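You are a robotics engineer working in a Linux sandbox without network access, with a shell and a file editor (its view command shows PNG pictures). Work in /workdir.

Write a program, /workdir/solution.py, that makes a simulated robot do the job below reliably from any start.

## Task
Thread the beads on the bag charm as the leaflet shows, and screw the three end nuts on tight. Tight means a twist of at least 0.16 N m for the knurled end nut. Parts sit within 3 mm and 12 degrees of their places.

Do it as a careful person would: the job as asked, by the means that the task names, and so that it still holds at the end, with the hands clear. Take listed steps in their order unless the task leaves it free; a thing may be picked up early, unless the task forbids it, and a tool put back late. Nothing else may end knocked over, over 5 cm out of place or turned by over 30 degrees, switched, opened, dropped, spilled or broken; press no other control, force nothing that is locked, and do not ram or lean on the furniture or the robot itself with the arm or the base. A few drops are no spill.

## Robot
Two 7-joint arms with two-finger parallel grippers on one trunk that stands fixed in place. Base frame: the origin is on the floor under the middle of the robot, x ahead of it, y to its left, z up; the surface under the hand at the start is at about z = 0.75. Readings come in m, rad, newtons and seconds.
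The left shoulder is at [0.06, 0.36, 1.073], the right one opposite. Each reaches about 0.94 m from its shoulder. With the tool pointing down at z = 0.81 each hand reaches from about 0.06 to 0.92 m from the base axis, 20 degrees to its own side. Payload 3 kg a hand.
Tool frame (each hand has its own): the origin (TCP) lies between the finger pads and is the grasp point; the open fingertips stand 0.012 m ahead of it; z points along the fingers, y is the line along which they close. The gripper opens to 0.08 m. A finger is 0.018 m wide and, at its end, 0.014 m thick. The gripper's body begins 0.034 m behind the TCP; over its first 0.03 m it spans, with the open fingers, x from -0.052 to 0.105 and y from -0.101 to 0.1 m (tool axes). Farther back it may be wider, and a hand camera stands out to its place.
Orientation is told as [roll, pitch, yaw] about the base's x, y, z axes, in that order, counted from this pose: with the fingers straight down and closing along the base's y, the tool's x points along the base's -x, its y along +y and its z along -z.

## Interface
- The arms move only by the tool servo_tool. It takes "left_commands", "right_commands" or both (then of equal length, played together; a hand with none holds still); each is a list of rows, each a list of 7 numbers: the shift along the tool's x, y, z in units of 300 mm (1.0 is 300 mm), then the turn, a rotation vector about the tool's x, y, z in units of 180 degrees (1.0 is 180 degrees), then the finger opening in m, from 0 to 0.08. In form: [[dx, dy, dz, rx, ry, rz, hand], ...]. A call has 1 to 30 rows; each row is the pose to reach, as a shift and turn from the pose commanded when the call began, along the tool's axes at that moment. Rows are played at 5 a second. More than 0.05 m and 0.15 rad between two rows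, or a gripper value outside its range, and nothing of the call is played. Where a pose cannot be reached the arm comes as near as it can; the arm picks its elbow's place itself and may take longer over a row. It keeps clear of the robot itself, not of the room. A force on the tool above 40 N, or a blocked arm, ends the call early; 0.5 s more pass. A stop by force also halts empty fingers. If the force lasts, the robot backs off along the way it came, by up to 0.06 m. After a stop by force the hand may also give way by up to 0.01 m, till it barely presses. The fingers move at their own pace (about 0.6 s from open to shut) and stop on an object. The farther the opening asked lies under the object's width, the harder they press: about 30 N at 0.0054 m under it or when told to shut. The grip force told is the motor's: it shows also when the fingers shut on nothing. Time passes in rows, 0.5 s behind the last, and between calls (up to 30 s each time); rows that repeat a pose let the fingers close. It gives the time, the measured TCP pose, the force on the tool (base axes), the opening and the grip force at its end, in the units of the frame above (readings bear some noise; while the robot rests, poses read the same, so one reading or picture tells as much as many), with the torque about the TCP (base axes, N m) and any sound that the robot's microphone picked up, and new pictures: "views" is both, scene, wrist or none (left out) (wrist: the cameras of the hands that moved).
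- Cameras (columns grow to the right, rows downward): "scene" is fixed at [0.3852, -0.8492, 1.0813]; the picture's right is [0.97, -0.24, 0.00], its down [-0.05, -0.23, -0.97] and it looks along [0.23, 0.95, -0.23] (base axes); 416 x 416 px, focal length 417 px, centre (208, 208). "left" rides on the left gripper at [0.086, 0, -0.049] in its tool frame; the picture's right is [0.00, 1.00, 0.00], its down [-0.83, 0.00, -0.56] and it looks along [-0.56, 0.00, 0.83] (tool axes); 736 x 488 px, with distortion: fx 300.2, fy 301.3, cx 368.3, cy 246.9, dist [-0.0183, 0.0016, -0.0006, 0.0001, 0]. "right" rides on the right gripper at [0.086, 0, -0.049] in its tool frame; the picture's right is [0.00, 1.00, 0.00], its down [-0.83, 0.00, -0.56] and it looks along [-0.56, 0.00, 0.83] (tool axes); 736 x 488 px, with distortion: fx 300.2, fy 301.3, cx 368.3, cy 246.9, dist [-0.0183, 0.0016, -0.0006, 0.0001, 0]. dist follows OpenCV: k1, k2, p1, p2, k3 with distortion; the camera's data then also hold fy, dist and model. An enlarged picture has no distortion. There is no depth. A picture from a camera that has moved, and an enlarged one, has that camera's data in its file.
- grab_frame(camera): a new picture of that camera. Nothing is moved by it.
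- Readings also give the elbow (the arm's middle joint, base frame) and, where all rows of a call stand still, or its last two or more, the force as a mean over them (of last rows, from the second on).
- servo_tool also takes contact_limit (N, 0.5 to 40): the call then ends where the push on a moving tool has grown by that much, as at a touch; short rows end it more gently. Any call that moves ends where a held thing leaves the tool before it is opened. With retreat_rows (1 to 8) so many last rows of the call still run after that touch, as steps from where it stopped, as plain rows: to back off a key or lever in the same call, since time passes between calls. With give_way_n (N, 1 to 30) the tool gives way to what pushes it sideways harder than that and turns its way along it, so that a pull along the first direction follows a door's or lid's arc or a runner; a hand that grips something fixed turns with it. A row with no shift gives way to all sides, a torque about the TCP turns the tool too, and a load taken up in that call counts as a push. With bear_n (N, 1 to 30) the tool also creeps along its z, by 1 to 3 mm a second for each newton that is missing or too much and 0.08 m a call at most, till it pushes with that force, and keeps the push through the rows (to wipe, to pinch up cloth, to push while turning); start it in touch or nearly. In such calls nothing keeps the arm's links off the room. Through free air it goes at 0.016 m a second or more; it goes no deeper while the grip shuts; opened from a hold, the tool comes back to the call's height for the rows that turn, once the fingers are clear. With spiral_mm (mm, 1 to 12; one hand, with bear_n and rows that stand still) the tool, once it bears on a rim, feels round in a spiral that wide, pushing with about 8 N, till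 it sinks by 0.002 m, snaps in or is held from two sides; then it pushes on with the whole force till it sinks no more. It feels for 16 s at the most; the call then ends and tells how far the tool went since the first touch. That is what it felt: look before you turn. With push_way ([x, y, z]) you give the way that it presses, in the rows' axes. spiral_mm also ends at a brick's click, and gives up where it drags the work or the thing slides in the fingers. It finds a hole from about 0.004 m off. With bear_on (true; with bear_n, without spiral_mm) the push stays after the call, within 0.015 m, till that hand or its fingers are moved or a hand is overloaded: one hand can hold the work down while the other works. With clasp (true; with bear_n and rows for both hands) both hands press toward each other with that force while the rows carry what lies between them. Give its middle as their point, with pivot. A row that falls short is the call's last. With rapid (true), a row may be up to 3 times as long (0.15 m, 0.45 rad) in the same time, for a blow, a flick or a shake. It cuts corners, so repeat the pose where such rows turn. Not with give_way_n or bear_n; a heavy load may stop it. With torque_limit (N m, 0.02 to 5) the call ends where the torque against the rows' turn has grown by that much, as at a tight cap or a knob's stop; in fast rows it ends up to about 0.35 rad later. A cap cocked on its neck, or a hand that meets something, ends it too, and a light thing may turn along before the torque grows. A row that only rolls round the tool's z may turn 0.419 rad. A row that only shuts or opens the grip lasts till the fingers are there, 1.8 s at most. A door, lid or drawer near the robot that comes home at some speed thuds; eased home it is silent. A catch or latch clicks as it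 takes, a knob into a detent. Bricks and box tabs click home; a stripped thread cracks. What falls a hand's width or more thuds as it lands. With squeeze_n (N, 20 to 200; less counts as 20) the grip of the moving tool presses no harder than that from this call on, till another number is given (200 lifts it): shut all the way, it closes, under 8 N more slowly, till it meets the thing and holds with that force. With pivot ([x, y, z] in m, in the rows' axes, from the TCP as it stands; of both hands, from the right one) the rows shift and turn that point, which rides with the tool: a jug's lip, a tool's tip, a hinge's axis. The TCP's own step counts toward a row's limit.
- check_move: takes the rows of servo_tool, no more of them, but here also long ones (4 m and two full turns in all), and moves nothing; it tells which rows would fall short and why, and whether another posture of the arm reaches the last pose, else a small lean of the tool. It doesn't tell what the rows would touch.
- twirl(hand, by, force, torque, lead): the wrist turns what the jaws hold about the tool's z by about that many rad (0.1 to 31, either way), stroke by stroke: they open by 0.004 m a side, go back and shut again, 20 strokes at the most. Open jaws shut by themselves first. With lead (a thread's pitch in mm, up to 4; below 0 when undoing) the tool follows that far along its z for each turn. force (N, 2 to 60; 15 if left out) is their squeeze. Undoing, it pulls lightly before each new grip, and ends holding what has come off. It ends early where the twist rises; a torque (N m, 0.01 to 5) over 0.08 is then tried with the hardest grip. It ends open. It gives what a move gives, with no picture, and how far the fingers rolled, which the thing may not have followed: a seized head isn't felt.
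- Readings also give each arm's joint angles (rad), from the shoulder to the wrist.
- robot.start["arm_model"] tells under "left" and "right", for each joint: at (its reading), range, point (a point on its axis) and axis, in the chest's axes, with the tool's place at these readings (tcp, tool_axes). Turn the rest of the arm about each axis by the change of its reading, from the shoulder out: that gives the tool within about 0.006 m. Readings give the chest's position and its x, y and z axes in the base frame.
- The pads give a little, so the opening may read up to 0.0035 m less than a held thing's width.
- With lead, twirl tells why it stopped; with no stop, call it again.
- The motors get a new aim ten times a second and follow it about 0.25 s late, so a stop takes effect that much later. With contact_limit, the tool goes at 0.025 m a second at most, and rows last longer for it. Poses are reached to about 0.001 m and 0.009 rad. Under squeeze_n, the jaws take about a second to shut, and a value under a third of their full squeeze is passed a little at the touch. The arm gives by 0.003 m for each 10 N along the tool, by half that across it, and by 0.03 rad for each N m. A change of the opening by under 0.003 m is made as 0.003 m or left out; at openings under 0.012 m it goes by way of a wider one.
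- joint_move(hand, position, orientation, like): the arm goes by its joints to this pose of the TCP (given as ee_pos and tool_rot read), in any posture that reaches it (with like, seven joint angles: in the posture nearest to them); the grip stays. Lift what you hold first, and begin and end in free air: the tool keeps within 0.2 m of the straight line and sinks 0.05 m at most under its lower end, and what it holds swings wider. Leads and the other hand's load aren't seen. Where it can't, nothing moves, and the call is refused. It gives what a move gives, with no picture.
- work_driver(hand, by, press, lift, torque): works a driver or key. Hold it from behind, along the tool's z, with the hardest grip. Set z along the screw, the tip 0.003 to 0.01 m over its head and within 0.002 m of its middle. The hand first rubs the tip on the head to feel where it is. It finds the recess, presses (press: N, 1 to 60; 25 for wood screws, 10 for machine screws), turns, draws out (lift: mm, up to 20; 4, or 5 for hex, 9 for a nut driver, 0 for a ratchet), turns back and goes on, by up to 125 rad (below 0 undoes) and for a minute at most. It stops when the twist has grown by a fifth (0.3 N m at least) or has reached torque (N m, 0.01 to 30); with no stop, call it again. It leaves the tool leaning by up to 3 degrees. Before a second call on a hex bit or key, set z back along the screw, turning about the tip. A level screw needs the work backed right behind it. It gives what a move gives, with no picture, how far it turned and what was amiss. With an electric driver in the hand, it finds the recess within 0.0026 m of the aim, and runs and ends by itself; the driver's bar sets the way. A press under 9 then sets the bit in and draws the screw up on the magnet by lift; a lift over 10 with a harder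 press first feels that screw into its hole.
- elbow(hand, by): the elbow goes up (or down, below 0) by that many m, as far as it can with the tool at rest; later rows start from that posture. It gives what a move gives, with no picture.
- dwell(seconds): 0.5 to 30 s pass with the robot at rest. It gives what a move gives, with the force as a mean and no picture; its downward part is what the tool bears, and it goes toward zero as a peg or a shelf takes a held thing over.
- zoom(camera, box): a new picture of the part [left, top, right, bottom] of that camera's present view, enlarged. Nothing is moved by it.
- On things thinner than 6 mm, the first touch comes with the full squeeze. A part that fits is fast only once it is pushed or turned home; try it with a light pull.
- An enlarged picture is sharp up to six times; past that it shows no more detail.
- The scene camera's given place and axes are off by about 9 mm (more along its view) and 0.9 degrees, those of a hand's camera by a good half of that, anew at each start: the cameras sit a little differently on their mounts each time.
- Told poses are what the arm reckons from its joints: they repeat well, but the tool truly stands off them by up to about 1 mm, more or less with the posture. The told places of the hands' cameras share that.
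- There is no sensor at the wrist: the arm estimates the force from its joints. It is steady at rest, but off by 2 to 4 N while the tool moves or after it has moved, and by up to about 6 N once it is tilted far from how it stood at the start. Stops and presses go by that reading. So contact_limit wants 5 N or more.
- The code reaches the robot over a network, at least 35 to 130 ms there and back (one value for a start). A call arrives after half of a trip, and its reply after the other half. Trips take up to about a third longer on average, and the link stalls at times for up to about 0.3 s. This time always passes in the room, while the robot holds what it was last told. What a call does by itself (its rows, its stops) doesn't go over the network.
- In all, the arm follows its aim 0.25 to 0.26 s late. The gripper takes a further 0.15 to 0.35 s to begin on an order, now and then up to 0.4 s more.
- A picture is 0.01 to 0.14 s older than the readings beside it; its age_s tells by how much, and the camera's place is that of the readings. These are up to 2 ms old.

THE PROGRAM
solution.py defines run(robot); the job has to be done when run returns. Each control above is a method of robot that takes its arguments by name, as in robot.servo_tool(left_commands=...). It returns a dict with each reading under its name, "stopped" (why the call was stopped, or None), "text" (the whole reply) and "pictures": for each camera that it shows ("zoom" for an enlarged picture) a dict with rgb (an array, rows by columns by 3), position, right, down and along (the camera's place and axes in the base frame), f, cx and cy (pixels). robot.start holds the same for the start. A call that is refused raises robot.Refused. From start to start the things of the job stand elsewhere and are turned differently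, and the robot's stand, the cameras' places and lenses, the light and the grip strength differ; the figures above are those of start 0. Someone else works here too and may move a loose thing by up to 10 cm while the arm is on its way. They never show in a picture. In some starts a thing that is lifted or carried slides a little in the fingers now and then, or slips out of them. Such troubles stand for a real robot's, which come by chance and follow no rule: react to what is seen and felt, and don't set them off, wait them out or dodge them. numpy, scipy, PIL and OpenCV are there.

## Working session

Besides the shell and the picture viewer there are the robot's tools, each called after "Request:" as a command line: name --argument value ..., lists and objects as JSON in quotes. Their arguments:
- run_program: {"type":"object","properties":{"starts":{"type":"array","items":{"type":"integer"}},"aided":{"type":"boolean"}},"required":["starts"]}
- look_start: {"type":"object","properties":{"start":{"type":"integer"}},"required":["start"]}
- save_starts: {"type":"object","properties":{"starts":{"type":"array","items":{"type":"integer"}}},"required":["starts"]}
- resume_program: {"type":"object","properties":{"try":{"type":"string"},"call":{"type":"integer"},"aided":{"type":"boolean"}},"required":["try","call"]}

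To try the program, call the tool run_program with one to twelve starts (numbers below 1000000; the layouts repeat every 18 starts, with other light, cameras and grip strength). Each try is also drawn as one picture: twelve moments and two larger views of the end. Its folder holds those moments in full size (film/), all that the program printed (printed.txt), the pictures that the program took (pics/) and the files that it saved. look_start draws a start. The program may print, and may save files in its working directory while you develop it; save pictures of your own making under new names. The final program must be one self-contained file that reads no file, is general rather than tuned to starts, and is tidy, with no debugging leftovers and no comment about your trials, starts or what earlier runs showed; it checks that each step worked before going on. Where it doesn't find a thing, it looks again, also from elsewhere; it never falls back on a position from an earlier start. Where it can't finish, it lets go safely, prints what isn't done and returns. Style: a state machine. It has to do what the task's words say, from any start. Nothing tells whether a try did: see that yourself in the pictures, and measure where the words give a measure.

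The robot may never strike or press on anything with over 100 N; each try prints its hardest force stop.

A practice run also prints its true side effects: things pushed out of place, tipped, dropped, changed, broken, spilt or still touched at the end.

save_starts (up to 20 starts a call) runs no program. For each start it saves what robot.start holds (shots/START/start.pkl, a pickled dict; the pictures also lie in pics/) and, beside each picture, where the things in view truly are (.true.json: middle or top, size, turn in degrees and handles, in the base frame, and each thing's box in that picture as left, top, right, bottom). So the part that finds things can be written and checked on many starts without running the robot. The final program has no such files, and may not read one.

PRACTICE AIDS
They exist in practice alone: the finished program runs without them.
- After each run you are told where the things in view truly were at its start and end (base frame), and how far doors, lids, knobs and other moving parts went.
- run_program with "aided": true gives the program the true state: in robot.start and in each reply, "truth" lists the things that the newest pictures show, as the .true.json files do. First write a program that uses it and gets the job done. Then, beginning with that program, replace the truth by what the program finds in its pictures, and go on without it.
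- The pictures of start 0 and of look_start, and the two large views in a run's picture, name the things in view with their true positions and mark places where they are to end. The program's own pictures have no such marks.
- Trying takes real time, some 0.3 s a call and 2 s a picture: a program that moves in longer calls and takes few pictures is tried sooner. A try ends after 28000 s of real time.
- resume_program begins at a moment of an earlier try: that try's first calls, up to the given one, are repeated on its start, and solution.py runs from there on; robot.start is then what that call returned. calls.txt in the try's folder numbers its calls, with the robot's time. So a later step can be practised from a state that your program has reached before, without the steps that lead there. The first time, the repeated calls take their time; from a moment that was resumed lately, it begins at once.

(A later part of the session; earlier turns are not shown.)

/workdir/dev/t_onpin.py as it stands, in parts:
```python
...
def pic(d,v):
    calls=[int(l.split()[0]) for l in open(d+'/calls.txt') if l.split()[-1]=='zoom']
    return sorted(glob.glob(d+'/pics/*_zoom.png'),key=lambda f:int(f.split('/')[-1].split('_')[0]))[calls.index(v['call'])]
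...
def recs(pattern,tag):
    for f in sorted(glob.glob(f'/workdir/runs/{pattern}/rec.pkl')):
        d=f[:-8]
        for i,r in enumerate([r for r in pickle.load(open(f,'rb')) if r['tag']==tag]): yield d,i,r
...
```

```bash
cd /workdir; sed -n 900,1310p dev/sol.py
```

```text
    return cheapest(options, further_cost)


def plan_set_down(scene, arms, arm, step):
    """A pose that sets the held part on a free spot of the board, handy for its next grasp."""
    lean, quarters = release_lean(arm.held)
    takers = [other for other in arms if serves(scene, other, step)]
    obstacles = scene.obstacles()
    options = []
    for spot in scene.to_base(grid(span(0.1, 0.025), span(0.25, 0.025), [BOARD_TOP])):
        room = min(box.distance(spot + 7 * MM * UP) for box in obstacles if box.top > BOARD_TOP + MM)
        far = min([np.linalg.norm(spot - taker.shoulder) for taker in ([arm] if quarters else takers)], default=0)
        cost = (200 * max(0.0, 0.05 - room) + 100 * max(0.0, far - (0.66 if quarters else 0.8))
                + 4 * np.linalg.norm(spot - arm.pose.at))
        for yaw in yaws_for(arm, spot, scene.yaw, 30 * DEG) if room > 22 * MM else ():
            pose = Pose(spot, yaw, lean)
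            part = arm.held.out_of(pose.at, pose.axes)
            pose = pose.shifted(max(spot[2] - part.bottom, finger_drop(lean)) * UP - (part.centre - spot) * LEVEL)
            options.append((cost + arm.strain(pose) + 0.3 * abs(yaw - arm.pose.yaw), pose))

    def further_cost(pose):
        # A part that is left lying is taken again with the hand leaning the other way.
        poses = [pose] + [pose._replace(lean=LOW_LEANS[0]).shifted(3 * MM * UP)] * bool(quarters)
        return sum(crowding(scene, obstacles, arm, one, open_gap(arm.held.kind), BOARD_TOP) for one in poses)

    return cheapest(options, further_cost)


# ---------------------------------------------------------------- the job

class Job:
    """The state machine. Each state is a method that returns the next state, or None at the end."""

    MOST_SETBACKS, MOST_SEARCHES, MOST_GRASPS = 10, 8, 14

    # Where the left hand stands (x, y, z, lean); the right hand mirrors it.
    CALIBRATION_POSES = ((0.36, 0.30, 0.95, -30 * DEG), (0.34, 0.24, 0.90, -38 * DEG), (0.40, 0.44, 1.0, -35 * DEG))
    SURVEY_POSES = ((0.56, 0.18, 1.08, 0.0), (0.50, 0.26, 1.14, 0.0), (0.60, 0.16, 1.14, -8 * DEG))
    # The same, counted from the middle of the board.
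    LOOKOUTS = ((-0.06, 0.17, 1.06, -10 * DEG), (-0.01, 0.07, 1.03, -15 * DEG), (-0.12, 0.27, 1.02, -5 * DEG))
    TILES = grid((195, 541), (129, 285))

    def __init__(self, robot):
        self.robot = robot
        self.arms = [Arm(robot, 'left', 1), Arm(robot, 'right', -1)]
        self.scene = self.part = None
        self.todo, self.unfinished = list(STEPS), []
        self.mirages = []
        self.surveys = 0
        self.begin_step()

    def begin_step(self):
        self.setbacks = self.searches = self.grasps = self.strokes = self.tightenings = 0
        self.tip, self.tight = None, False
        self.failed = []

    @property
    def step(self):
        return self.todo[0]

    def run(self):
        state = self.calibrate
        while state:
            try:
                state = state()
            except (Setback, self.robot.Refused) as trouble:
                print(f'Setback: {trouble}')
                self.setbacks += 1
                state = self.recover if self.setbacks <= self.MOST_SETBACKS else self.give_up

    # -- getting about

    def travel(self, arm, goal):
        """Go to a pose in free air, by the lowest way that is clear."""
        if np.linalg.norm(goal.at - arm.pose.at) > 0.1:
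            arm.raise_elbow()
        obstacles = self.scene.obstacles() if self.scene else []
        gap = max(arm.gap, arm.opening)

        def room(pose):
            return clearance(obstacles, arm, pose, gap)

        wanted = min(12 * MM, room(arm.pose) - MM, room(goal) - MM)
        routes = [[end.at_height(height) for end in (arm.pose, goal) if end.at[2] < height] + [goal]
                  for height in (0.0, 0.86, 0.92, 0.98, 1.05)]
        if np.linalg.norm(goal.at - arm.pose.at) > 0.1:
            routes = routes[1:]
        for route in routes:
            if all(room(pose) > wanted for a, b in zip([arm.pose] + route, route) for pose in a.toward(b, 20 * MM)):
                break
        arm.move(*route)

    def park(self, arm):
        if not arm.pose.near(arm.home):
            self.travel(arm, arm.home)

    def use(self, arm):
        """Work with this arm, the other being out of the way."""
        self.arm = arm
        for other in self.arms:
            if other is not arm:
                self.park(other)

    def let_go(self):
        self.arm.set_fingers(np.clip(self.arm.opening + FINGER_PLAY + MM, 15 * MM, 0.08))
        self.arm.held = None

    # -- finding things

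    def calibrate(self):
        for arm in self.arms:
            for x, y, z, lean in self.CALIBRATION_POSES:
                self.travel(arm, Pose(np.array([x, y * arm.side, z]), 0.0, lean))
                if arm.calibrate():
                    break
            else:
                raise Setback(f'the {arm.name} camera does not show the finger pads')
        return self.survey

    def survey(self):
        x, y, z, lean = self.SURVEY_POSES[self.surveys % len(self.SURVEY_POSES)]
        self.surveys += 1
        views = []
        for arm in self.arms:
            self.use(arm)
            arm.gap = 0.08
            self.travel(arm, Pose(np.array([x, y * arm.side, z]), 0.0, lean))
            views.append(arm.zoom(arm.size / 2, arm.size[0]))
        board, score = find_board(views)
        if score < 0.3:
            raise Setback('the work board is not seen')
        leaflet, score = find_leaflet(views, board)
        if score < 0.45:
            raise Setback('the leaflet is not seen')
        self.scene = Scene(board, leaflet)
        return self.locate

    def locate(self):
        self.use(min(self.arms, key=lambda arm: arm.stretch(pin_poses(self.scene, arm, self.step)[0])))
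        self.arm.gap = 15 * MM
        self.reach_over_tip()
        return self.search

    def reach_over_tip(self):
        """Measure the tip of this step's pin from two sides and end with the hand over it."""
        arm, scene, pin = self.arm, self.scene, self.step.pin
        guess = scene.tip(pin)
        over, beside = pin_poses(scene, arm, self.step)
        for pose in beside:
            self.travel(arm, pose)
            first = arm.look_at(guess, 5)
            tip, score = find_tip([first], guess, 14 * MM)
            if score > 0.45:
                self.tip = tip if arm.held else None
                arm.move(over.shifted((tip - guess) * LEVEL))
                tip, score = find_tip([first, arm.look_at(tip, 6)], tip * LEVEL + guess[2] * UP, 3 * MM)
            if score > 0.45:
                scene.shift((tip - guess) * LEVEL)
                return tip
        raise Setback(f'the tip of the {PIN_NAMES[pin]} pin is not seen')

    def search(self):
        if self.searches >= self.MOST_SEARCHES:
            print(f'No {self.step.kind} part that can be taken was found.')
            return self.give_up
        scene = self.scene
        x, y, z, lean = self.LOOKOUTS[self.searches % len(self.LOOKOUTS)]
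        self.searches += 1
        views = []
        for arm in sorted(self.arms, key=lambda arm: arm is not self.arm):
            self.use(arm)
            lookout = Pose(scene.to_base([x, y * arm.side, z]), scene.yaw, lean)
            while arm.stretch(lookout) > 0.68:
                lookout = lookout.shifted(0.01 * unit(arm.shoulder - lookout.at))
            arm.gap = 0.08
            self.travel(arm, lookout)
            views += [arm.zoom(middle, 390) for middle in self.TILES]
        scene.parts = []
        for part in sorted((part for view in views for part in spot_parts(view, scene)), key=lambda p: -p.score):
            if all(np.linalg.norm((part.centre - other.centre) * LEVEL) > 16 * MM for other in scene.parts):
                scene.parts.append(part)
        return self.choose

    def choose(self):
        pin, kind = self.step

        def letdowns(part):
            return sum(np.linalg.norm(part.centre - mirage) < 15 * MM for mirage in self.mirages)

        def doubt(part):
            return (2 * letdowns(part) + part.kinds.index(kind) + 8 * max(0.0, 0.6 - part.score)
                    + np.linalg.norm(part.centre - self.scene.to_base([0, 0.15 * pin, BOARD_TOP])))

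        likely = [part for part in self.scene.parts if kind in part.kinds and letdowns(part) < self.searches + 1]
        if not likely:
            return self.search
        self.part = min(likely, key=doubt)
        return self.inspect

    def inspect(self):
        scene, guess = self.scene, self.part
        plan = plan_views(scene, self.arms, guess, plan_grasp(scene, self.arms, guess, self.step, self.failed))
        if plan is None:
            self.mirages.append(guess.centre)
            return self.choose
        arm, poses = plan
        self.use(arm)
        arm.gap = 30 * MM
        views = []
        for pose in poses:
            self.travel(arm, pose)
            views.append(arm.look_at(guess.centre, 4.5))
        part = measure_part(views, guess)
        if part.score < 0.7:
            self.mirages.append(guess.centre)
            return self.search
        self.part = part
        scene.parts = [other for other in scene.parts
                       if other is not guess and np.linalg.norm(other.centre - part.centre) > 13 * MM] + [part]
        return self.pick if part.kind == self.step.kind else self.choose

    # -- handling a part

    def pick(self):
        scene, part = self.scene, self.part
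        if self.grasps >= self.MOST_GRASPS:
            return self.give_up
        self.grasps += 1
        grasp = plan_grasp(scene, self.arms, part, self.step, self.failed)
        if grasp is None:
            self.mirages.append(part.centre)
            return self.choose
        arm, pose, direct = grasp
        self.failed.append(grasp)
        self.use(arm)
        arm.gap = open_gap(part.kind)
        self.travel(arm, pose.shifted(25 * MM * UP))
        arm.lower(pose.at[2] + 4 * MM, step=4 * MM)
        if arm.pose.at[2] > pose.at[2] + 5 * MM or arm.lower(pose.at[2]) > 2 * MM:
            raise Setback('the fingers came down on something')
        arm.set_fingers(0.0)
        if not arm.holds(part.kind):
            raise Setback(f'the fingers did not close on the {part.kind} part')
        held = part.into(*arm.measured())
        arm.held = held._replace(centre=held.centre * [1, 0, 1])
        scene.parts = [other for other in scene.parts if other is not part]
        arm.rise(25 * MM)
        self.check_grip()
        self.failed.pop()
        return self.align if direct else self.set_down

    def check_grip(self):
        if not self.arm.holds(self.arm.held.kind):
            raise Setback(f'the {self.arm.held.kind} part has slipped out')

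    def set_down(self):
        arm, self.tip = self.arm, None
        pose = plan_set_down(self.scene, self.arms, arm, self.step)
        if pose is None:
            raise Setback('there is no free spot on the board')
        self.travel(arm, pose.shifted(20 * MM * UP))
        self.check_grip()
        arm.lower(pose.at[2] + 8 * MM, step=4 * MM)
        arm.lower(pose.at[2] - MM / 2)
        part = arm.held.out_of(*arm.measured())
        self.let_go()
        arm.rise(25 * MM)
        self.part = part._replace(centre=part.centre * LEVEL + (BOARD_TOP + part.shape.half) * UP)
        self.scene.parts.append(self.part)
        return self.inspect

    def align(self):
        arm = self.arm
        self.tip = self.reach_over_tip()
        self.check_grip()
        seen = find_in_hand(arm.look_at(arm.held.out_of(*arm.measured()).centre, 6), arm)
        if np.linalg.norm(seen.centre - arm.held.centre) > 2.5 * MM or seen.axis @ arm.held.axis < np.cos(22 * DEG):
            raise Setback(f'the {seen.kind} part has slid in the fingers')
        return self.seat if self.step.kind == 'nut' else self.thread

    def feel_for_pin(self, centre_height, slack):
        """Lower the held part over the tip till its centre is at that height, give or take the slack."""
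        arm = self.arm
        axes = arm.pose.axes
        offset = axes @ arm.held.centre
        for shift in FEELING_SHIFTS:
            above = self.tip + shift * axes[:, 0] + (arm.held.shape.half + 3 * MM) * UP - offset
            arm.move(arm.pose._replace(at=above), step=5 * MM)
            left = arm.lower(centre_height - offset[2])
            self.check_grip()
            if left < slack:
                return left
            arm.move(arm.pose.at_height(above[2]), step=5 * MM)
        raise Setback(f'the {arm.held.kind} part does not go onto the pin')

    def thread(self):
        arm = self.arm
        self.feel_for_pin(self.tip[2] - arm.held.shape.half - 2 * MM, arm.held.shape.half)
        self.let_go()
        return self.confirm

    def screwing_pose(self):
        """The pose in which a stroke on the nut ends."""
        return Pose(self.tip + 8.5 * MM * UP, self.scene.yaw - self.arm.side * np.pi / 2 - STROKE / 2, 0.0)

    def seat(self):
        arm = self.arm
        if self.feel_for_pin(self.tip[2] + THREAD_LENGTH - 3 * MM, 7.2 * MM) < MM / 2:
            raise Setback('the nut does not meet the pin')
        # The thread takes hold at once: from here on the hand must open before it rises.
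        arm.held = None
        start = arm.pose.shifted(-MM / 2 * UP)
        arm.follow([start] + start.toward(start._replace(yaw=self.screwing_pose().yaw)))
        self.strokes = int(2 * np.pi * THREAD_LENGTH / THREAD_PITCH / STROKE)
        return self.screw

    def screw(self):
        arm = self.arm
        while self.strokes:
            self.strokes -= 1
            arm.stroke(self.screwing_pose(), NUT_GAP)
            if not arm.holds('nut'):
                raise Setback('the nut is not between the fingers')
        return self.tighten

    def tighten(self):
        arm, pose = self.arm, self.screwing_pose()
        if self.tightenings >= len(TORQUES):
            print(f'The nut on the {PIN_NAMES[self.step.pin]} pin does not come tight.')
            self.unfinished.append(self.step)
            self.come_free()
            return self.advance
        arm.set_fingers(open_gap('nut'), FULL_SQUEEZE)
        pose = pose._replace(yaw=pose.yaw + 0.9 * STROKE)
        arm.move(pose.at_height(arm.pose.at[2]), pose, step=8 * MM)
        self.tightenings += 1
        self.tight = arm.tighten(TORQUES[self.tightenings - 1])
        self.strokes = max(self.strokes, 4)
        return self.confirm if self.tight else self.screw

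    def confirm(self):
        arm, (pin, kind) = self.arm, self.step
        below = sum(2 * SHAPES[step.kind].half for step in STEPS[:-len(self.todo)] if step.pin == pin)
        place = self.tip + (BAR_TOP + below + SHAPES[kind].half - PIN_TOPS[pin]) * UP
        above = arm.pose._replace(at=self.tip + 40 * MM * UP)
        arm.move(arm.pose.at_height(above.at[2]), step=20 * MM)
        others = [above._replace(yaw=self.scene.yaw - arm.side * twist * DEG) for twist in (20, 60, 0)]
        for pose in [above] + others:
            if not pose.near(arm.pose):
                arm.move(pose)
            heights = place[2] + span(5 * MM, MM / 2) + (2 * MM if kind == 'nut' else 0)
            if find_on_pin(arm.look_at(place, 4.5), kind, self.tip, heights).score > 0.36:
                break
        else:
            self.tip = None
            raise Setback(f'the {kind} part is not on the {PIN_NAMES[pin]} pin')
        return self.tighten if kind == 'nut' and not self.tight else self.advance

    def advance(self):
        self.todo.pop(0)
        self.begin_step()
        return self.choose if self.todo else self.finish

    # -- endings and trouble

    def come_free(self):
        """End up in free air with an empty hand."""
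        arm = self.arm
        if arm.held is None or arm.opening < 8 * MM:
            self.let_go()
        if arm.pose.at[2] < 0.9:
            arm.rise(25 * MM)
        if arm.held is not None:
            self.set_down()

    def recover(self):
        self.come_free()
        if self.tip is not None:
            return self.confirm
        if not self.surveys:
            return self.calibrate
        return self.survey if self.scene is None or self.setbacks % 3 == 0 else self.search

    def finish(self):
        for arm in self.arms:
            self.attempt(lambda: self.park(arm))
        undone = [f'{kind} on the {PIN_NAMES[pin]} pin' for pin, kind in self.unfinished + self.todo]
        print('Not done: ' + ', '.join(undone) if undone else 'All beads are threaded and the end nuts are tight.')

    def give_up(self):
        for _ in range(3):
            if self.attempt(self.come_free):
                break
        else:
            self.attempt(self.let_go)
        return self.finish

    def attempt(self, action):
        """Do something without letting a setback end the job. Tells whether it went well."""
        try:
            action()
        except (Setback, self.robot.Refused) as trouble:
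            print(f'Setback: {trouble}')
            return False
        return True


def run(robot):
    Job(robot).run()
```

```bash
cd /workdir; cat dev/hook.py; cat dev/x_drop.py; cat dev/mk.sh; cat dev/res.py
```

```text
# ======== development hook (not part of the final program) ========
import pickle as _pickle, time as _time, traceback as _tb
_RESUME = None; _LOG = None; _REC = []; _S = dict(calls=0, truth=[], t=0.0, known={}, job=None, elbow=[0, 9, 0, 9])
def _log(*a):
    print('%6.1f #%d' % (_S['t'], _S['calls']), *a, file=_LOG, flush=True)
def _mm(v): return np.round(np.asarray(v) * 1000, 1).tolist()
_K = {0.015: 'gold', 0.017: 'white', 0.018: 'teal', 0.019: 'red'}
def _kind(t):
    return 'nut' if 'nut' in t['name'] else _K.get((t.get('size') or [0])[0]) if 'bead' in t['name'] else None
def _near(c):
    ts = [t for t in _S['truth'] if _kind(t)]
    if not ts: return ''
    t = min(ts, key=lambda t: np.linalg.norm(c - t['centre']))
    return 'TRUE %s tilt %s err %s' % (_kind(t), t.get('tilt'), _mm(c - t['centre']))
class _Proxy:
    def __init__(s, r): s._r = r; s.start = r.start; s.Refused = r.Refused
    def __getattr__(s, name):
        def call(**kw):
            try: r = getattr(s._r, name)(**kw)
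            except s._r.Refused as e:
                _S['calls'] += 1; _log('REFUSED', name, e); raise
            _S['calls'] += 1; _S['t'] = r.get('time_s', _S['t'])
            if 'left_elbow' in r:
                e = _S['elbow']; _S['elbow'] = [max(e[0], r['left_elbow'][1]), min(e[1], r['left_elbow'][2]), min(e[2], r['right_elbow'][1]), min(e[3], r['right_elbow'][2])]
                if r['left_elbow'][1] > max(e[0], 0.47): _log('   left elbow', r['left_elbow'], r['left_ee_pos'], r['left_tool_rot'])
            if r.get('truth'): _S['truth'] = r['truth']
            extra = [l for l in r['text'].split('\n') if not l.startswith(('left', 'right', 'chest', 'time_s', 'stops so'))] if name not in ('zoom', 'grab_frame') else []
            if extra:
                h = kw.get('hand') or [k for k in kw if k.endswith('_commands')][0][:-9]
                _log('   reply', name, r[h + '_ee_pos'], r[h + '_wrist_force'], 'gap', r[h + '_finger_gap'], ' / '.join(extra)[:150])
            return r
        return call
_vi = View.__init__
def _view_init(s, picture, eye, axes): _vi(s, picture, eye, axes); s.call = _S['calls']
View.__init__ = _view_init
def _vrec(v): return dict(call=v.call, eye=v.eye, axes=v.axes, f=v.focal, middle=v.middle)
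def _rec(tag, views, **kw): _REC.append(dict(tag=tag, views=[_vrec(v) for v in views], truth=_S['truth'], **kw))
def _wrap(name, after):
    f = globals()[name]
    def g(*a):
        r = f(*a); after(r, *a); return r
    globals()[name] = g
def _part(p): return '%s %s axis %s score %.2f' % ('/'.join(p.kinds), _mm(p.centre), np.round(p.axis, 2).tolist(), p.score)
def _a_pads(r, views, gaps): _log('   pads', _mm(r[0]), _mm(rotation_vector(r[1])), '%.2f' % r[2]); _rec('pads', views, gaps=gaps)
def _a_board(r, views, *a): _log('   board', _mm(r[0]), '%.2f' % r[1]); _rec('board', views, result=r)
def _a_leaf(r, views, *a): _log('   leaflet', _mm(r[0]), '%.2f' % r[1]); _rec('leaflet', views, result=r)
def _a_meas(r, views, guess):
    _log('   part', _part(r), 'moved', _mm(r.centre - guess.centre), 'bottom %.1f' % (r.bottom * 1000), _near(r.centre)); _rec('part', views, result=tuple(r), guess=tuple(guess))
def _a_tip(r, views, guess, reach):
    bar = [t['centre'] for t in _S['truth'] if t['name'] == 'charm bar']; pin = _S['job'].step.pin
    e = 'TRUE err tool %s' % _mm((r[0] - [bar[0][0], bar[0][1] + 0.035 * pin, PIN_TOPS[pin]]) @ _S['job'].arm.pose.axes) if bar else ''
    if len(views) > 1 or r[1] < 0.55: _log('   tip', len(views), _mm(r[0]), '%.2f' % r[1], e)
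    _rec('tip', views, result=r, guess=guess)
def _a_pin(r, view, kind, tip, heights):
    _log('   on pin', _part(r), 'dz %.1f' % ((r.centre[2] - np.mean(heights)) * 1000), _near(r.centre)); _rec('pin', [view], result=tuple(r), tip=tip, heights=heights)
def _a_hand(r, view, arm):
    at, axes = arm.measured()
    _log('   in hand', _part(r), 'expected', _mm(arm.held.centre), np.round(arm.held.axis, 2).tolist(), 'gap', arm.opening, _near(at + axes @ arm.held.centre))
    _rec('hand', [view], result=tuple(r.out_of(at, axes)), expected=tuple(arm.held.out_of(at, axes)), pose=(at, axes))
def _pose(p): return '%s yaw %.0f lean %.0f' % (_mm(p.at), p.yaw / DEG, p.lean / DEG)
def _a_grasp(r, scene, arms, part, step, failed):
    if _S.get('state') != 'pick': return
    if r is None: _log('   no grasp'); return
    _log('   grasp', r.arm.name, _pose(r.pose), 'direct' if r.direct else 'staged', 'in tool', _mm(part.into(r.pose.at, r.pose.axes).centre),
         'room %.1f' % (1000 * clearance(scene.obstacles(part), r.arm, r.pose.shifted((scene.surface(part) - part.bottom) * UP), open_gap(part.kind), scene.surface(part))), 'stretch %.3f' % r.arm.stretch(r.pose))
def _a_down(r, *a): _log('   set down', r and _pose(r))
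for _n, _f in (('fit_pads', _a_pads), ('find_board', _a_board), ('find_leaflet', _a_leaf), ('measure_part', _a_meas), ('find_tip', _a_tip),
               ('find_on_pin', _a_pin), ('find_in_hand', _a_hand), ('plan_grasp', _a_grasp), ('plan_set_down', _a_down)):
    _wrap(_n, _f)
_SNAPS = []
def _snap(j):
    T = lambda p: None if p is None else tuple(p)
    arms = [dict(name=a.name, side=a.side, shoulder=a.shoulder, pose=T(a.pose), aim=a.aim, gap=a.gap, held=T(a.held), size=a.size, correction=a.correction,
                 mount=(a.mount.focal, a.mount.middle, a.mount.eye, a.mount.axes)) for a in j.arms]
    plain = {k: v for k, v in j.__dict__.items() if isinstance(v, (int, bool)) or k == 'tip'}
    return dict(arms=arms, arm=j.arms.index(j.arm), plain=plain, todo=len(j.todo), mirages=list(j.mirages), part=T(j.part),
                scene=j.scene and (j.scene.board, j.scene.leaflet, [T(p) for p in j.scene.parts]))
def _restore(robot, d, state):
    for a in d['arms']:
        robot.start.setdefault('pictures', {})[a['name']] = dict(rgb=np.zeros((488, 736, 3)), f=a['mount'][0], cx=368, cy=244, position=[0, 0, 0], right=[1, 0, 0], down=[0, 1, 0], along=[0, 0, 1])
    robot.start['chest axes'] = np.eye(3); robot.start['chest position'] = [0, 0, 1.073]
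    j = Job(robot)
    for a, e in zip(j.arms, d['arms']):
        a.pose, a.aim, a.gap, a.held, a.correction = Pose(*e['pose']), e['aim'], e['gap'], e['held'] and Part(*e['held']), e['correction']
        a.mount.focal, a.mount.middle, a.mount.eye, a.mount.axes = e['mount']
    j.__dict__.update(d['plain']); j.arm = j.arms[d['arm']]; j.todo = STEPS[len(STEPS) - d['todo']:]; j.mirages = d['mirages']; j.part = d['part'] and Part(*d['part'])
    if d['scene']:
        j.scene = Scene(*d['scene'][:2]); j.scene.parts = [Part(*p) for p in d['scene'][2]]
        j.part = next((p for p in j.scene.parts if j.part and np.allclose(p.centre, j.part.centre)), j.part)
    if state != 'calibrate': j.calibrate = lambda: getattr(j, state)
    return j
def _state(name):
    f = getattr(Job, name)
    def g(s):
        _S['state'] = name; _SNAPS.append((_S['calls'], name, _snap(s)))
        _log(name.upper(), tuple(s.todo[0]) if s.todo and name in ('choose', 'confirm') else '', s.arm.name if name in ('align',) else '', 'real %.0f' % (_time.time() - _S['t0']) if name == 'choose' else '')
        try: r = f(s)
        except Setback as e: _log('   SETBACK', e); raise
        if name == 'search' and s.scene:
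            _log('   found', len(s.scene.parts), ' '.join('%s(%d,%d)%.2f' % ('/'.join(k[0] for k in p.kinds), *(s.scene.to_board(p.centre)[:2] * 1000), p.score) for p in s.scene.parts))
            _REC.append(dict(tag='found', views=[], parts=[tuple(p) for p in s.scene.parts]))
        return r
    setattr(Job, name, g)
for _n in 'calibrate survey locate search choose inspect pick set_down align thread seat screw tighten confirm recover finish give_up'.split(): _state(_n)
_re = Arm.raise_elbow
def _raise(s):
    n, e, p, t = _S['calls'], s.reading[s.name + '_elbow'], s.measured()[0], _S['t']; _re(s)
    if _S['calls'] > n: _log('   elbow', s.name, e, '->', s.reading[s.name + '_elbow'], 'tool moved', _mm(s.measured()[0] - p), 'took %.1f' % (_S['t'] - t))
Arm.raise_elbow = _raise
_tg = Arm.tighten
def _tighten(s, torque):
    r = _tg(s, torque); _log('   torque', torque, r); return r
Arm.tighten = _tighten
_st = Arm.stroke
def _stroke(s, goal, gap):
    _st(s, goal, gap)
    if _S['job'].strokes == 20: _log('   grip', s.reading[s.name + '_grip_force'], 'gap', s.opening)
Arm.stroke = _stroke
_low = Arm.lower
def _lower(s, height, **kw):
    r = _low(s, height, **kw); at, axes = s.measured()
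    if r or not kw: _log('   lower left %.1f' % (r * 1000), 'miss', _mm((at - s.pose.at) @ axes), 'F', s.reading[s.name + '_wrist_force'], 'gap', s.opening)
    return r
Arm.lower = _lower
def run(robot):
    global _LOG
    _LOG = open('log.txt', 'w'); _S['t0'] = _time.time()
    try:
        job = _S['job'] = _restore(_Proxy(robot), *_RESUME[1:]) if _RESUME else Job(_Proxy(robot))
        if _RESUME: _S['calls'] = _RESUME[0]
        globals().get('_prepare', lambda job: None)(job)
        job.run()
    except Exception:
        _log(_tb.format_exc()); print('CRASH', _tb.format_exc()[-600:])
    _log('END real %.0f' % (_time.time() - _S['t0']))
    _log('ELBOW left y max %.3f  z min %.3f  right y min %.3f z min %.3f' % tuple(_S['elbow']))
    _pickle.dump(_REC, open('rec.pkl', 'wb')); _pickle.dump(_SNAPS, open('snap.pkl', 'wb'))

# practice only: the program itself opens the fingers now and then, to exercise the recovery
def _prepare(job):
    rng = np.random.default_rng(int(abs(job.arms[0].mount.eye[0]) * 1e7 + job.arms[0].mount.focal * 1000))
    follow = Arm.follow
    def f(s, poses, **kw):
        if s.held is not None and _S.get('state') == 'align' and not kw and rng.random() < (0.3 if s.held.kind == 'nut' else 0.12):
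            k = int(rng.integers(2, len(poses) + 1))
            follow(s, poses[:k]); _log('   DROP', s.held.kind, 'at', _mm(job.scene.to_board(s.measured()[0])))
            s.set_fingers(s.opening + 4 * MM); s.set_fingers(0.0)
            raise Setback('practice drop')
        return follow(s, poses, **kw)
    Arm.follow = f
#!/bin/bash
cd /workdir; cat dev/sol.py dev/hook.py "$@" > solution.py; python3 -c "import ast;ast.parse(open('solution.py').read())"
"""python3 dev/res.py TRY CALL [state] [extra.py]: build solution.py to resume from a snapshot"""
import pickle,sys,base64
t,call=sys.argv[1],int(sys.argv[2]); rest=sys.argv[3:]
extras=[a for a in rest if a.endswith('.py')]; st=[a for a in rest if not a.endswith('.py')]
c,name,d=[x for x in pickle.load(open(f'/workdir/runs/{t}/snap.pkl','rb')) if x[0]==call and (not st or x[1]==st[0])][0]
src=open('/workdir/dev/sol.py').read()+open('/workdir/dev/hook.py').read()
src+="\nimport base64\n_RESUME = _pickle.loads(base64.b64decode(%r))\n"%base64.b64encode(pickle.dumps((c,d,name)))
for e in extras: src+=open(e).read()
open('/workdir/solution.py','w').write(src); print('resume',t,c,name)
```

```bash
cd /workdir; for s in 37 41; do echo == $s; grep -n "DROP" runs/022_start$s/log.txt | tail -1; n=$(grep -n "DROP" runs/022_start$s/log.txt | tail -1 | cut -d: -f1); tail -n +$n runs/022_start$s/log.txt | grep -v "reply\|elbow" | cut -c1-260 | head -48; done
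```

```text
== 37
52: 141.6 #92    DROP gold at [-4.1, 48.4, 892.7]
 141.6 #92    DROP gold at [-4.1, 48.4, 892.7]
 144.4 #94    SETBACK practice drop
 144.4 #94 RECOVER   
 147.3 #96 SEARCH   
 156.7 #107    found 13 w/n(-84,218)0.97 w/n(-47,192)0.95 t(26,-92)0.91 n/w(-75,54)0.90 t(-30,-76)0.87 t(-11,192)0.86 g(-47,42)0.86 n/w(-140,-76)0.84 n/w(-86,16)0.84 n/w(-84,-102)0.82 r(114,-120)0.78 g(-35,-12)0.73 n/w(-106,246)0.41
 156.7 #107 CHOOSE (1, 'gold')  real 217
 156.7 #107 INSPECT   
 168.6 #112    part gold [703.0, 91.4, 769.0] axis [0.0, 0.0, 1.0] score 1.09 moved [2.2, 0.2, -0.0] bottom 763.5 TRUE gold tilt 0 err [-1.0, -0.6, 2.0]
 168.6 #112 PICK   
 168.6 #112    grasp left [704.9, 90.9, 779.0] yaw -15 lean 20 staged in tool [5.3, 0.0, 8.8] room 5.9 stretch 0.561
 174.0 #114    lower left 0.2 miss [-0.4, -0.1, -0.0] F [1.4, -1.1, -2.1] gap 0.0218
 175.6 #115    lower left -0.0 miss [-0.1, -0.1, 0.1] F [1.6, -1.0, -1.2] gap 0.0218
 178.6 #117 SET_DOWN   
 178.6 #117    set down [700.5, 173.2, 777.5] yaw -30 lean 20
 182.2 #119    lower left 0.5 miss [-0.3, -0.3, -0.4] F [1.5, -0.9, 1.0] gap 0.014
 184.4 #120    lower left 2.2 miss [-0.3, 0.1, 0.1] F [0.5, -1.8, 4.7] gap 0.014
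 187.4 #122 INSPECT   
 191.2 #126    part gold [699.4, 172.7, 767.5] axis [0.0, 0.0, 1.0] score 1.21 moved [0.4, -1.6, 0.0] bottom 762.0 TRUE gold tilt 0 err [-0.6, -1.3, 0.5]
 191.2 #126 PICK   
 191.2 #126    grasp left [699.4, 172.7, 775.3] yaw -30 lean 0 direct in tool [0.0, 0.0, 7.8] room 23.8 stretch 0.585
 195.8 #128    lower left 0.5 miss [-0.1, 0.1, -0.5] F [0.2, -2.1, 0.7] gap 0.0222
 197.5 #129    lower left -0.3 miss [0.4, -0.0, 0.3] F [-0.8, -2.1, 2.0] gap 0.0222
 200.4 #131 ALIGN  left 
 205.0 #135    tip 2 [759.3, 83.8, 854.5] 0.87 TRUE err tool [-0.5, -1.3, -0.5]
 205.0 #136    in hand gold [-0.6, -1.0, 7.2] axis [0.0, -0.0, -1.0] score 0.84 expected [-0.2, 0.0, 7.8] [0.0, -0.0, -1.0] gap 0.014 TRUE gold tilt 0 err [0.0, -0.5, 0.0]
 205.0 #136 THREAD   
 210.3 #138    lower left 0.1 miss [-0.1, -0.1, -0.1] F [0.3, -0.5, 1.3] gap 0.014
 211.8 #139 CONFIRM (1, 'gold')  
 213.5 #141    on pin gold [758.6, 83.1, 816.0] axis [0.0, 0.0, 1.0] score 0.62 dz 0.0 TRUE gold tilt 0 err [-0.4, -0.9, 1.0]
 213.5 #141 CHOOSE (0, 'teal')  real 292
 213.5 #141 INSPECT   
 222.2 #146    part teal [717.2, -28.5, 768.7] axis [0.0, 0.0, 1.0] score 1.25 moved [-1.7, -1.8, -0.3] bottom 762.7 TRUE teal tilt 0 err [-1.8, -0.5, 0.7]
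 222.2 #146 PICK   
 222.2 #146    grasp left [717.2, -28.5, 776.0] yaw -165 lean 0 direct in tool [0.0, 0.0, 7.3] room 5.6 stretch 0.681
 226.9 #148    lower left 0.6 miss [-0.1, -0.1, -0.6] F [-1.2, -1.9, 0.4] gap 0.0254
 228.6 #149    lower left -0.2 miss [-0.7, 0.8, 0.2] F [0.0, -1.7, 1.2] gap 0.0254
 231.3 #151 ALIGN  left 
 240.0 #157    tip 2 [759.5, 48.5, 869.4] 0.88 TRUE err tool [-0.8, -1.4, -0.4]
 240.0 #158    in hand teal [0.7, -1.0, 7.5] axis [0.0, 0.0, -1.0] score 0.85 expected [0.6, -0.0, 7.3] [0.0, -0.0, -1.0] gap 0.0168 TRUE teal tilt 0 err [0.7, -1.1, 0.4]
 240.0 #158 THREAD   
 245.6 #160    lower left -0.4 miss [-0.1, -0.1, 0.4] F [1.1, -2.3, 1.2] gap 0.0168
 247.2 #161 CONFIRM (0, 'teal')  
 249.0 #163    on pin teal [758.7, 47.8, 815.4] axis [0.0, 0.0, 1.0] score 0.83 dz -1.0 TRUE teal tilt 0 err [-1.3, -1.2, -0.6]
 249.0 #163 CHOOSE (-1, 'teal')  real 338
 249.0 #163 INSPECT   
 260.3 #169    part teal [775.2, -43.3, 768.8] axis [0.0, 0.0, 1.0] score 1.14 moved [0.4, -0.6, -0.2] bottom 762.8 TRUE teal tilt 0 err [0.2, -0.3, 0.8]
 260.3 #169 PICK   
 260.3 #169    grasp right [775.2, -42.3, 778.6] yaw 90 lean 25 staged in tool [5.1, 0.0, 8.5] room 5.2 stretch 0.674
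== 41
92: 244.4 #153    DROP teal at [1.7, -40.4, 884.2]
 244.4 #153    DROP teal at [1.7, -40.4, 884.2]
 247.1 #155    SETBACK practice drop
 247.1 #155 RECOVER   
 249.8 #157 CONFIRM (-1, 'teal')  
 252.6 #160    on pin teal [756.6, 14.6, 822.1] axis [0.0, 0.0, 1.0] score 0.17 dz -5.0 TRUE gold tilt 0 err [-3.4, -1.4, 7.1]
 254.6 #162    on pin teal [759.5, 19.1, 825.1] axis [0.0, 0.0, 1.0] score -0.04 dz -2.0 TRUE gold tilt 0 err [-0.5, 3.1, 10.1]
 256.8 #164    on pin teal [758.1, 16.0, 822.1] axis [0.0, 0.0, 1.0] score 0.14 dz -5.0 TRUE gold tilt 0 err [-1.9, -0.0, 7.1]
 259.7 #166    on pin teal [758.5, 17.2, 825.1] axis [0.0, 0.0, 1.0] score -0.06 dz -2.0 TRUE gold tilt 0 err [-1.5, 1.2, 10.1]
 259.7 #166    SETBACK the teal part is not on the right pin
 259.7 #166 RECOVER   
 262.5 #168 SEARCH   
 272.1 #180    found 12 n/w(-115,-124)0.93 w/n(-31,267)0.92 n/w(-86,-174)0.85 r(31,-187)0.85 n/w(-69,4)0.84 g(60,88)0.82 n/w(-102,257)0.79 t(-81,-153)0.78 n/w(-73,128)0.78 t(142,99)0.76 w/n(-24,288)0.75 n/w(-104,232)0.41
 272.1 #180 CHOOSE (-1, 'teal')  real 366
 272.1 #180 INSPECT   
 283.8 #186    part teal [669.7, -103.0, 770.2] axis [-0.98, 0.21, 0.0] score 0.96 moved [1.2, 0.9, 1.2] bottom 761.3 TRUE teal tilt 90 err [0.7, 2.0, 0.2]
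 283.8 #186 PICK   
 283.8 #186    no grasp
 283.8 #186 CHOOSE (-1, 'teal')  real 376
 283.8 #186 INSPECT   
 291.6 #191    part teal [895.3, 153.5, 756.0] axis [0.0, 0.0, 1.0] score 1.21 moved [4.1, 2.2, -1.0] bottom 750.0 TRUE teal tilt 0 err [2.3, 1.5, -0.0]
 291.6 #191 PICK   
 291.6 #191    grasp left [894.3, 153.5, 766.1] yaw -180 lean -35 staged in tool [-5.0, 0.0, 8.9] room 2.4 stretch 0.697
 296.2 #193    lower left -0.1 miss [0.1, 0.1, 0.2] F [-0.4, 0.3, 1.5] gap 0.0251
 297.8 #194    lower left -0.1 miss [0.1, 0.0, 0.2] F [-0.9, 0.3, 1.1] gap 0.0251
 300.9 #196 SET_DOWN   
 300.9 #196    set down [773.0, 225.7, 778.2] yaw -180 lean -35
 306.3 #198    lower left 0.4 miss [0.3, -0.1, -0.3] F [0.1, 1.0, 1.8] gap 0.0172
 308.5 #199    lower left 0.5 miss [0.4, 0.1, -0.4] F [-0.3, 0.4, 1.8] gap 0.0172
 311.2 #201 INSPECT   
 314.9 #205    part teal [773.7, 227.1, 767.4] axis [0.0, 0.0, 1.0] score 1.26 moved [-0.2, 1.5, -0.6] bottom 761.4 TRUE teal tilt 0 err [2.7, 1.1, -0.6]
 314.9 #205 PICK   
 314.9 #205    grasp left [773.7, 227.1, 774.7] yaw -180 lean 0 direct in tool [0.0, 0.0, 7.3] room 12.4 stretch 0.645
 319.2 #207    lower left 0.0 miss [0.1, -0.2, -0.0] F [0.0, 1.2, 1.6] gap 0.0252
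 320.8 #208    lower left 0.3 miss [-0.2, 0.1, -0.3] F [0.8, 1.4, 1.8] gap 0.0252
 323.7 #210 ALIGN  left 
 333.2 #216    tip 2 [759.2, 16.0, 853.5] 0.85 TRUE err tool [1.3, 0.1, 0.5]
 333.2 #217    in hand teal [-0.1, 0.0, 7.0] axis [-0.09, -0.0, -1.0] score 0.74 expected [0.3, -0.0, 7.6] [0.0, -0.0, -1.0] gap 0.0172 TRUE teal tilt 1 err [-1.9, 2.2, -0.0]
 333.2 #217 THREAD   
 338.3 #219    lower left 0.8 miss [-0.4, 0.6, -0.8] F [0.2, 1.8, 1.7] gap 0.0172
 339.5 #220 CONFIRM (-1, 'teal')  
 341.3 #222    on pin teal [759.6, 16.4, 827.0] axis [0.0, 0.0, 1.0] score 0.86 dz 0.5 TRUE teal tilt 0 err [-1.4, 1.4, 0.0]
 341.3 #222 CHOOSE (1, 'teal')  real 464
 341.3 #222 SEARCH   
 350.8 #234    found 10 w/n(-115,-124)0.97 w/n(-29,267)0.92 n/w(-84,-174)0.90 n/w(-72,126)0.87 n/w(-69,1)0.85 n/w(-100,257)0.83 r(31,-187)0.82 g(60,86)0.80 t(-81,-156)0.75 n/w(-104,229)0.41
 350.8 #234 CHOOSE (1, 'teal')  real 479
 350.8 #234 INSPECT   
 363.4 #241    part teal [669.7, -102.9, 769.8] axis [-0.98, 0.2, 0.0] score 0.96 moved [1.9, 2.5, 0.8] bottom 761.0 TRUE teal tilt 90 err [0.7, 2.1, -0.2]
 363.4 #241 PICK   
```

```bash
cd /workdir; ls runs/022_start37 runs/022_start37/film; cat dev/t_onpin.py | head -40
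```

```text
runs/022_start37:
calls.txt
film
film.png
log.txt
pics
printed.txt
rec.pkl
snap.pkl
solution.py

runs/022_start37/film:
00_0s.png
01_21s.png
02_46s.png
03_82s.png
04_106s.png
05_136s.png
06_172s.png
07_218s.png
08_274s.png
09_360s.png
10_455s.png
11_539s.png
import pickle,glob,sys,numpy as np,cv2
sys.path.insert(0,'/workdir/dev')
from sol import *
def pic(d,v):
    calls=[int(l.split()[0]) for l in open(d+'/calls.txt') if l.split()[-1]=='zoom']
    return sorted(glob.glob(d+'/pics/*_zoom.png'),key=lambda f:int(f.split('/')[-1].split('_')[0]))[calls.index(v['call'])]
def view(d,v):
    rgb=cv2.imread(pic(d,v))[...,::-1]
    return View(dict(rgb=rgb,f=v['f'],cx=v['middle'][0]+.5,cy=v['middle'][1]+.5),v['eye'],v['axes'])
def recs(pattern,tag):
    for f in sorted(glob.glob(f'/workdir/runs/{pattern}/rec.pkl')):
        d=f[:-8]
        for i,r in enumerate([r for r in pickle.load(open(f,'rb')) if r['tag']==tag]): yield d,i,r
if __name__=='__main__':
    out={}
    for d,i,r in recs('016_*','pin'):
        if i>=13: continue
        pin,kind=STEPS[i]
        if r['result'][0][0]!=kind: continue
        later=[st.kind for st in STEPS[i+1:] if st.pin==pin]
        if not later: continue
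        v=view(d,r['views'][0]); h=r['heights'].mean()+SHAPES[kind].half+SHAPES[later[0]].half
        p=find_on_pin(v,later[0],r['tip'],h+span(5*MM,MM/2))
        out.setdefault(later[0],[]).append((round(p.score,2),round((p.centre[2]-h)*1000,1)))
    for k,v in out.items(): print(k,len(v),sorted(v)[-6:])
```

```bash
cd /workdir; for s in 37 44 50; do echo == $s;  grep -v "reply\|elbow\|lower" runs/022_start$s/log.txt | cut -c1-230 | tail -34 | grep -v "CHOOSE\|INSPECT\|SEARCH"; done
```

```text
== 37
 456.3 #300    part gold [712.7, 37.2, 769.9] axis [-0.48, 0.88, 0.0] score 0.95 moved [-0.2, -1.8, 0.9] bottom 762.5 TRUE gold tilt 90 err [-0.3, -0.8, 0.9]
 456.3 #300 PICK   
 456.3 #300    no grasp
 467.8 #312    found 9 w/n(-84,218)0.95 w/n(-46,192)0.93 w/n(-138,-74)0.86 n/w(-82,-100)0.79 g(-35,-12)0.72 r(110,-122)0.71 n/w(-86,16)0.69 n/w(-75,54)0.69 n/w(-108,248)0.45
 480.8 #317    part gold [712.7, 37.3, 770.1] axis [-0.46, 0.89, 0.0] score 0.95 moved [-0.3, 0.3, 1.1] bottom 762.7 TRUE gold tilt 90 err [-0.3, -0.7, 1.1]
 480.8 #317 PICK   
 480.8 #317    no grasp
 494.1 #330    found 9 w/n(-48,194)0.97 w/n(-84,218)0.95 n/w(-75,54)0.91 n/w(-83,22)0.85 n/w(-140,-74)0.83 n/w(-84,-102)0.83 r(114,-120)0.78 g(-36,-10)0.77 n/w(-106,246)0.40
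 508.0 #335    part gold [712.6, 37.2, 769.9] axis [-0.49, 0.87, 0.0] score 0.94 moved [-0.3, -1.8, 0.9] bottom 762.5 TRUE gold tilt 90 err [-0.4, -0.8, 0.9]
 508.0 #335 PICK   
 508.0 #335    no grasp
 521.3 #348    found 12 w/n(-84,220)0.96 w/n(-48,194)0.96 n/w(-86,18)0.91 n/w(-140,-76)0.88 n/w(-76,56)0.88 n/w(-84,-102)0.87 g(-38,-12)0.74 r(112,-122)0.72 w/n(27,66)0.43 n/w(-116,252)0.42 n/w(-104,240)0.40 n/w(-106,216)0.40
 530.8 #352    part gold [713.5, 38.3, 768.9] axis [-0.48, 0.88, 0.0] score 0.94 moved [2.6, 1.4, -0.1] bottom 761.5 TRUE gold tilt 90 err [0.5, 0.3, -0.1]
 530.8 #352 PICK   
 530.8 #352    no grasp
 530.8 #352    found 12 w/n(-84,220)0.96 w/n(-48,194)0.96 n/w(-86,18)0.91 n/w(-140,-76)0.88 n/w(-76,56)0.88 n/w(-84,-102)0.87 r(112,-122)0.72 w/n(27,66)0.43 n/w(-116,252)0.42 n/w(-104,240)0.40 n/w(-106,216)0.40 g(-35,-10)0.94
 530.8 #352 GIVE_UP   
 535.0 #354 FINISH   
 538.8 #355 END real 727
 538.8 #355 ELBOW left y max 0.412  z min 1.074  right y min -0.427 z min 1.136
== 44
1179.7 #699    part white [677.3, -126.3, 769.8] axis [0.0, 0.0, 1.0] score 0.85 moved [1.3, -1.2, 0.8] bottom 762.8 TRUE nut tilt 180 err [-0.7, -0.3, 0.8]
1191.0 #704    part white [731.8, -66.8, 758.0] axis [0.0, 0.0, 1.0] score 0.65 moved [6.2, -1.9, -11.0] bottom 751.0 TRUE gold tilt 0 err [22.8, -31.8, -57.0]
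1201.8 #716    found 2 w/n(-22,-124)0.86 n/w(-108,247)0.44
1210.9 #721    part white [677.8, -125.8, 768.7] axis [0.0, 0.0, 1.0] score 0.85 moved [-0.2, -2.7, -0.3] bottom 761.7 TRUE nut tilt 180 err [-0.2, 0.2, -0.3]
1220.8 #726    part white [584.1, 243.7, 755.4] axis [0.0, 0.0, 1.0] score 0.46 moved [-5.9, -4.6, -13.6] bottom 748.4 TRUE gold tilt 0 err [-125.9, 208.7, -59.6]
1230.6 #737    found 2 n/w(-23,-126)0.88 n/w(-107,230)0.45
1237.0 #741    part white [677.2, -126.2, 770.0] axis [0.0, 0.0, 1.0] score 0.84 moved [1.1, -1.1, 1.0] bottom 763.0 TRUE nut tilt 180 err [-0.8, -0.2, 1.0]
1248.1 #747    part nut [586.0, 220.3, 759.4] axis [-0.08, 1.0, 0.0] score 0.43 moved [-4.1, -10.0, -9.6] bottom 752.0 TRUE gold tilt 0 err [-124.0, 185.3, -55.6]
1259.0 #758    found 3 n/w(-23,-126)0.90 w/n(26,-66)0.46 n/w(-105,239)0.41
1265.6 #762    part white [677.4, -126.2, 769.9] axis [0.0, 0.0, 1.0] score 0.87 moved [1.4, -1.0, 0.9] bottom 762.9 TRUE nut tilt 180 err [-0.6, -0.2, 0.9]
1277.2 #767    part white [731.8, -66.8, 758.4] axis [0.0, 0.0, 1.0] score 0.65 moved [6.1, -1.9, -10.6] bottom 751.4 TRUE gold tilt 0 err [22.8, -31.8, -56.6]
1277.2 #767    found 3 w/n(26,-66)0.46 n/w(-105,239)0.41 w(-22,-127)0.87
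1277.2 #767 GIVE_UP   
1281.4 #769 FINISH   
1285.4 #770 END real 2376
1285.4 #770 ELBOW left y max 0.437  z min 1.139  right y min -0.470 z min 1.103
== 50
1013.0 #586    found 3 n/w(-34,42)0.80 n/w(-108,226)0.42 n/w(-118,250)0.41
1022.5 #591    part nut [635.4, 222.1, 768.8] axis [1.0, 0.0, 0.0] score 0.42 moved [-7.7, -4.0, -0.2] bottom 761.4 TRUE nut tilt 0 err [-83.6, 179.1, -0.2]
1033.1 #602    found 3 n/w(-34,42)0.79 n/w(-108,236)0.46 w/n(25,-66)0.42
1048.2 #609    part nut [718.8, 42.5, 769.9] axis [0.0, 0.0, 1.0] score 0.67 moved [2.0, 0.6, 0.9] bottom 762.9 TRUE nut tilt 0 err [-0.2, -0.5, 0.9]
1058.0 #620    found 2 n/w(-32,40)0.57 n/w(-110,248)0.43
1067.1 #625    part white [634.8, 242.4, 756.1] axis [0.0, 0.0, 1.0] score 0.48 moved [-6.4, -5.6, -12.9] bottom 749.1 TRUE nut tilt 0 err [-84.2, 199.4, -12.9]
1077.6 #636    found 2 n/w(-34,42)0.79 n/w(-108,226)0.41
1087.1 #641    part nut [635.1, 222.5, 769.7] axis [1.0, 0.0, 0.0] score 0.43 moved [-8.0, -3.6, 0.7] bottom 762.3 TRUE nut tilt 0 err [-83.9, 179.5, 0.7]
1097.7 #652    found 4 n/w(-31,42)0.82 n/w(-108,236)0.48 w/n(25,-66)0.42 n/w(-118,250)0.41
1112.0 #658    part nut [718.2, 42.4, 770.2] axis [0.0, 0.0, 1.0] score 0.69 moved [-0.5, 0.5, 1.2] bottom 763.2 TRUE nut tilt 0 err [-0.8, -0.6, 1.2]
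1112.0 #658    found 4 n/w(-31,42)0.82 n/w(-108,236)0.48 w/n(25,-66)0.42 n/w(-118,250)0.41
1112.0 #658 GIVE_UP   
1116.2 #660 FINISH   
1119.6 #661 END real 2137
1119.6 #661 ELBOW left y max 0.427  z min 1.092  right y min -0.382 z min 1.084
```

```bash
cd /workdir/dev; cat > t_fail.py <<'EOF'
from t_onpin import *
rows=[]
for run,call in (('022_start44',699),('022_start50',609),('022_start37',300),('022_start41',186),('022_start36',None),('022_start51',None)):
    rs=[(d,r) for d,i,r in recs(run,'part')]
    if call is None:
        for d,r in rs[-14:]:
            print(run,r['views'][-1]['call'],r['result'][0],np.round(r['result'][1]*1000),np.round(r['result'][2],1),round(r['result'][3],2))
        continue
    d,r=[x for x in rs if x[1]['views'][-1]['call']==call][0]
    rows.append(np.hstack([cv2.resize(cv2.imread(pic(d,v)),(480,318)) for v in r['views']]))
cv2.imwrite('v1.png',np.vstack([np.hstack(rows[:2]),np.hstack(rows[2:4])]))
EOF
python3 t_fail.py
```

```text
022_start36 549 ('nut',) [633. -41. 773.] [0. 0. 1.] 1.25
022_start36 553 ('nut',) [ 559. -175.  770.] [0. 0. 1.] 0.87
022_start36 559 ('nut',) [577.  91. 769.] [0. 0. 1.] 0.92
022_start36 563 ('nut',) [ 522. -106.  769.] [0. 0. 1.] 0.73
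022_start36 567 ('white',) [535. 201. 754.] [0. 0. 1.] 0.45
022_start36 585 ('nut',) [632. -41. 772.] [0. 0. 1.] 1.24
022_start36 589 ('nut',) [ 559. -175.  769.] [0. 0. 1.] 0.87
022_start36 595 ('nut',) [577.  91. 769.] [0. 0. 1.] 0.93
022_start36 600 ('nut',) [ 521. -105.  769.] [0. 0. 1.] 0.75
022_start36 617 ('nut',) [633. -41. 773.] [0. 0. 1.] 1.25
022_start36 621 ('nut',) [ 559. -174.  770.] [0. 0. 1.] 0.87
022_start36 627 ('nut',) [577.  91. 769.] [0. 0. 1.] 0.89
022_start36 632 ('nut',) [ 521. -106.  770.] [0. 0. 1.] 0.76
022_start36 637 ('white',) [ 681. -117.  760.] [0. 0. 1.] 0.66
022_start51 418 ('nut',) [679.  -0. 770.] [0. 0. 1.] 0.88
022_start51 457 ('nut',) [679.  -1. 770.] [0. 0. 1.] 0.9
022_start51 496 ('nut',) [710.  47. 770.] [0. 0. 1.] 0.87
022_start51 512 ('nut',) [675.  25. 770.] [0. 0. 1.] 0.86
022_start51 560 ('nut',) [734. -61. 773.] [0. 0. 1.] 0.74
022_start51 578 ('nut',) [651. -50. 770.] [0. 0. 1.] 1.03
022_start51 604 ('nut',) [636. 221. 766.] [ 1. -0.  0.] 0.47
022_start51 620 ('nut',) [732.  11. 773.] [0. 0. 1.] 0.67
022_start51 636 ('nut',) [645. 263. 762.] [ 0.1 -1.   0. ] 0.48
022_start51 652 ('nut',) [635. 223. 769.] [1. 0. 0.] 0.39
022_start51 668 ('nut',) [733.  10. 772.] [0. 0. 1.] 0.66
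022_start51 685 ('nut',) [645. 263. 762.] [ 0.1 -1.   0. ] 0.45
022_start51 701 ('white',) [634. 243. 756.] [0. 0. 1.] 0.46
022_start51 717 ('nut',) [733.  11. 774.] [0. 0. 1.] 0.68
```

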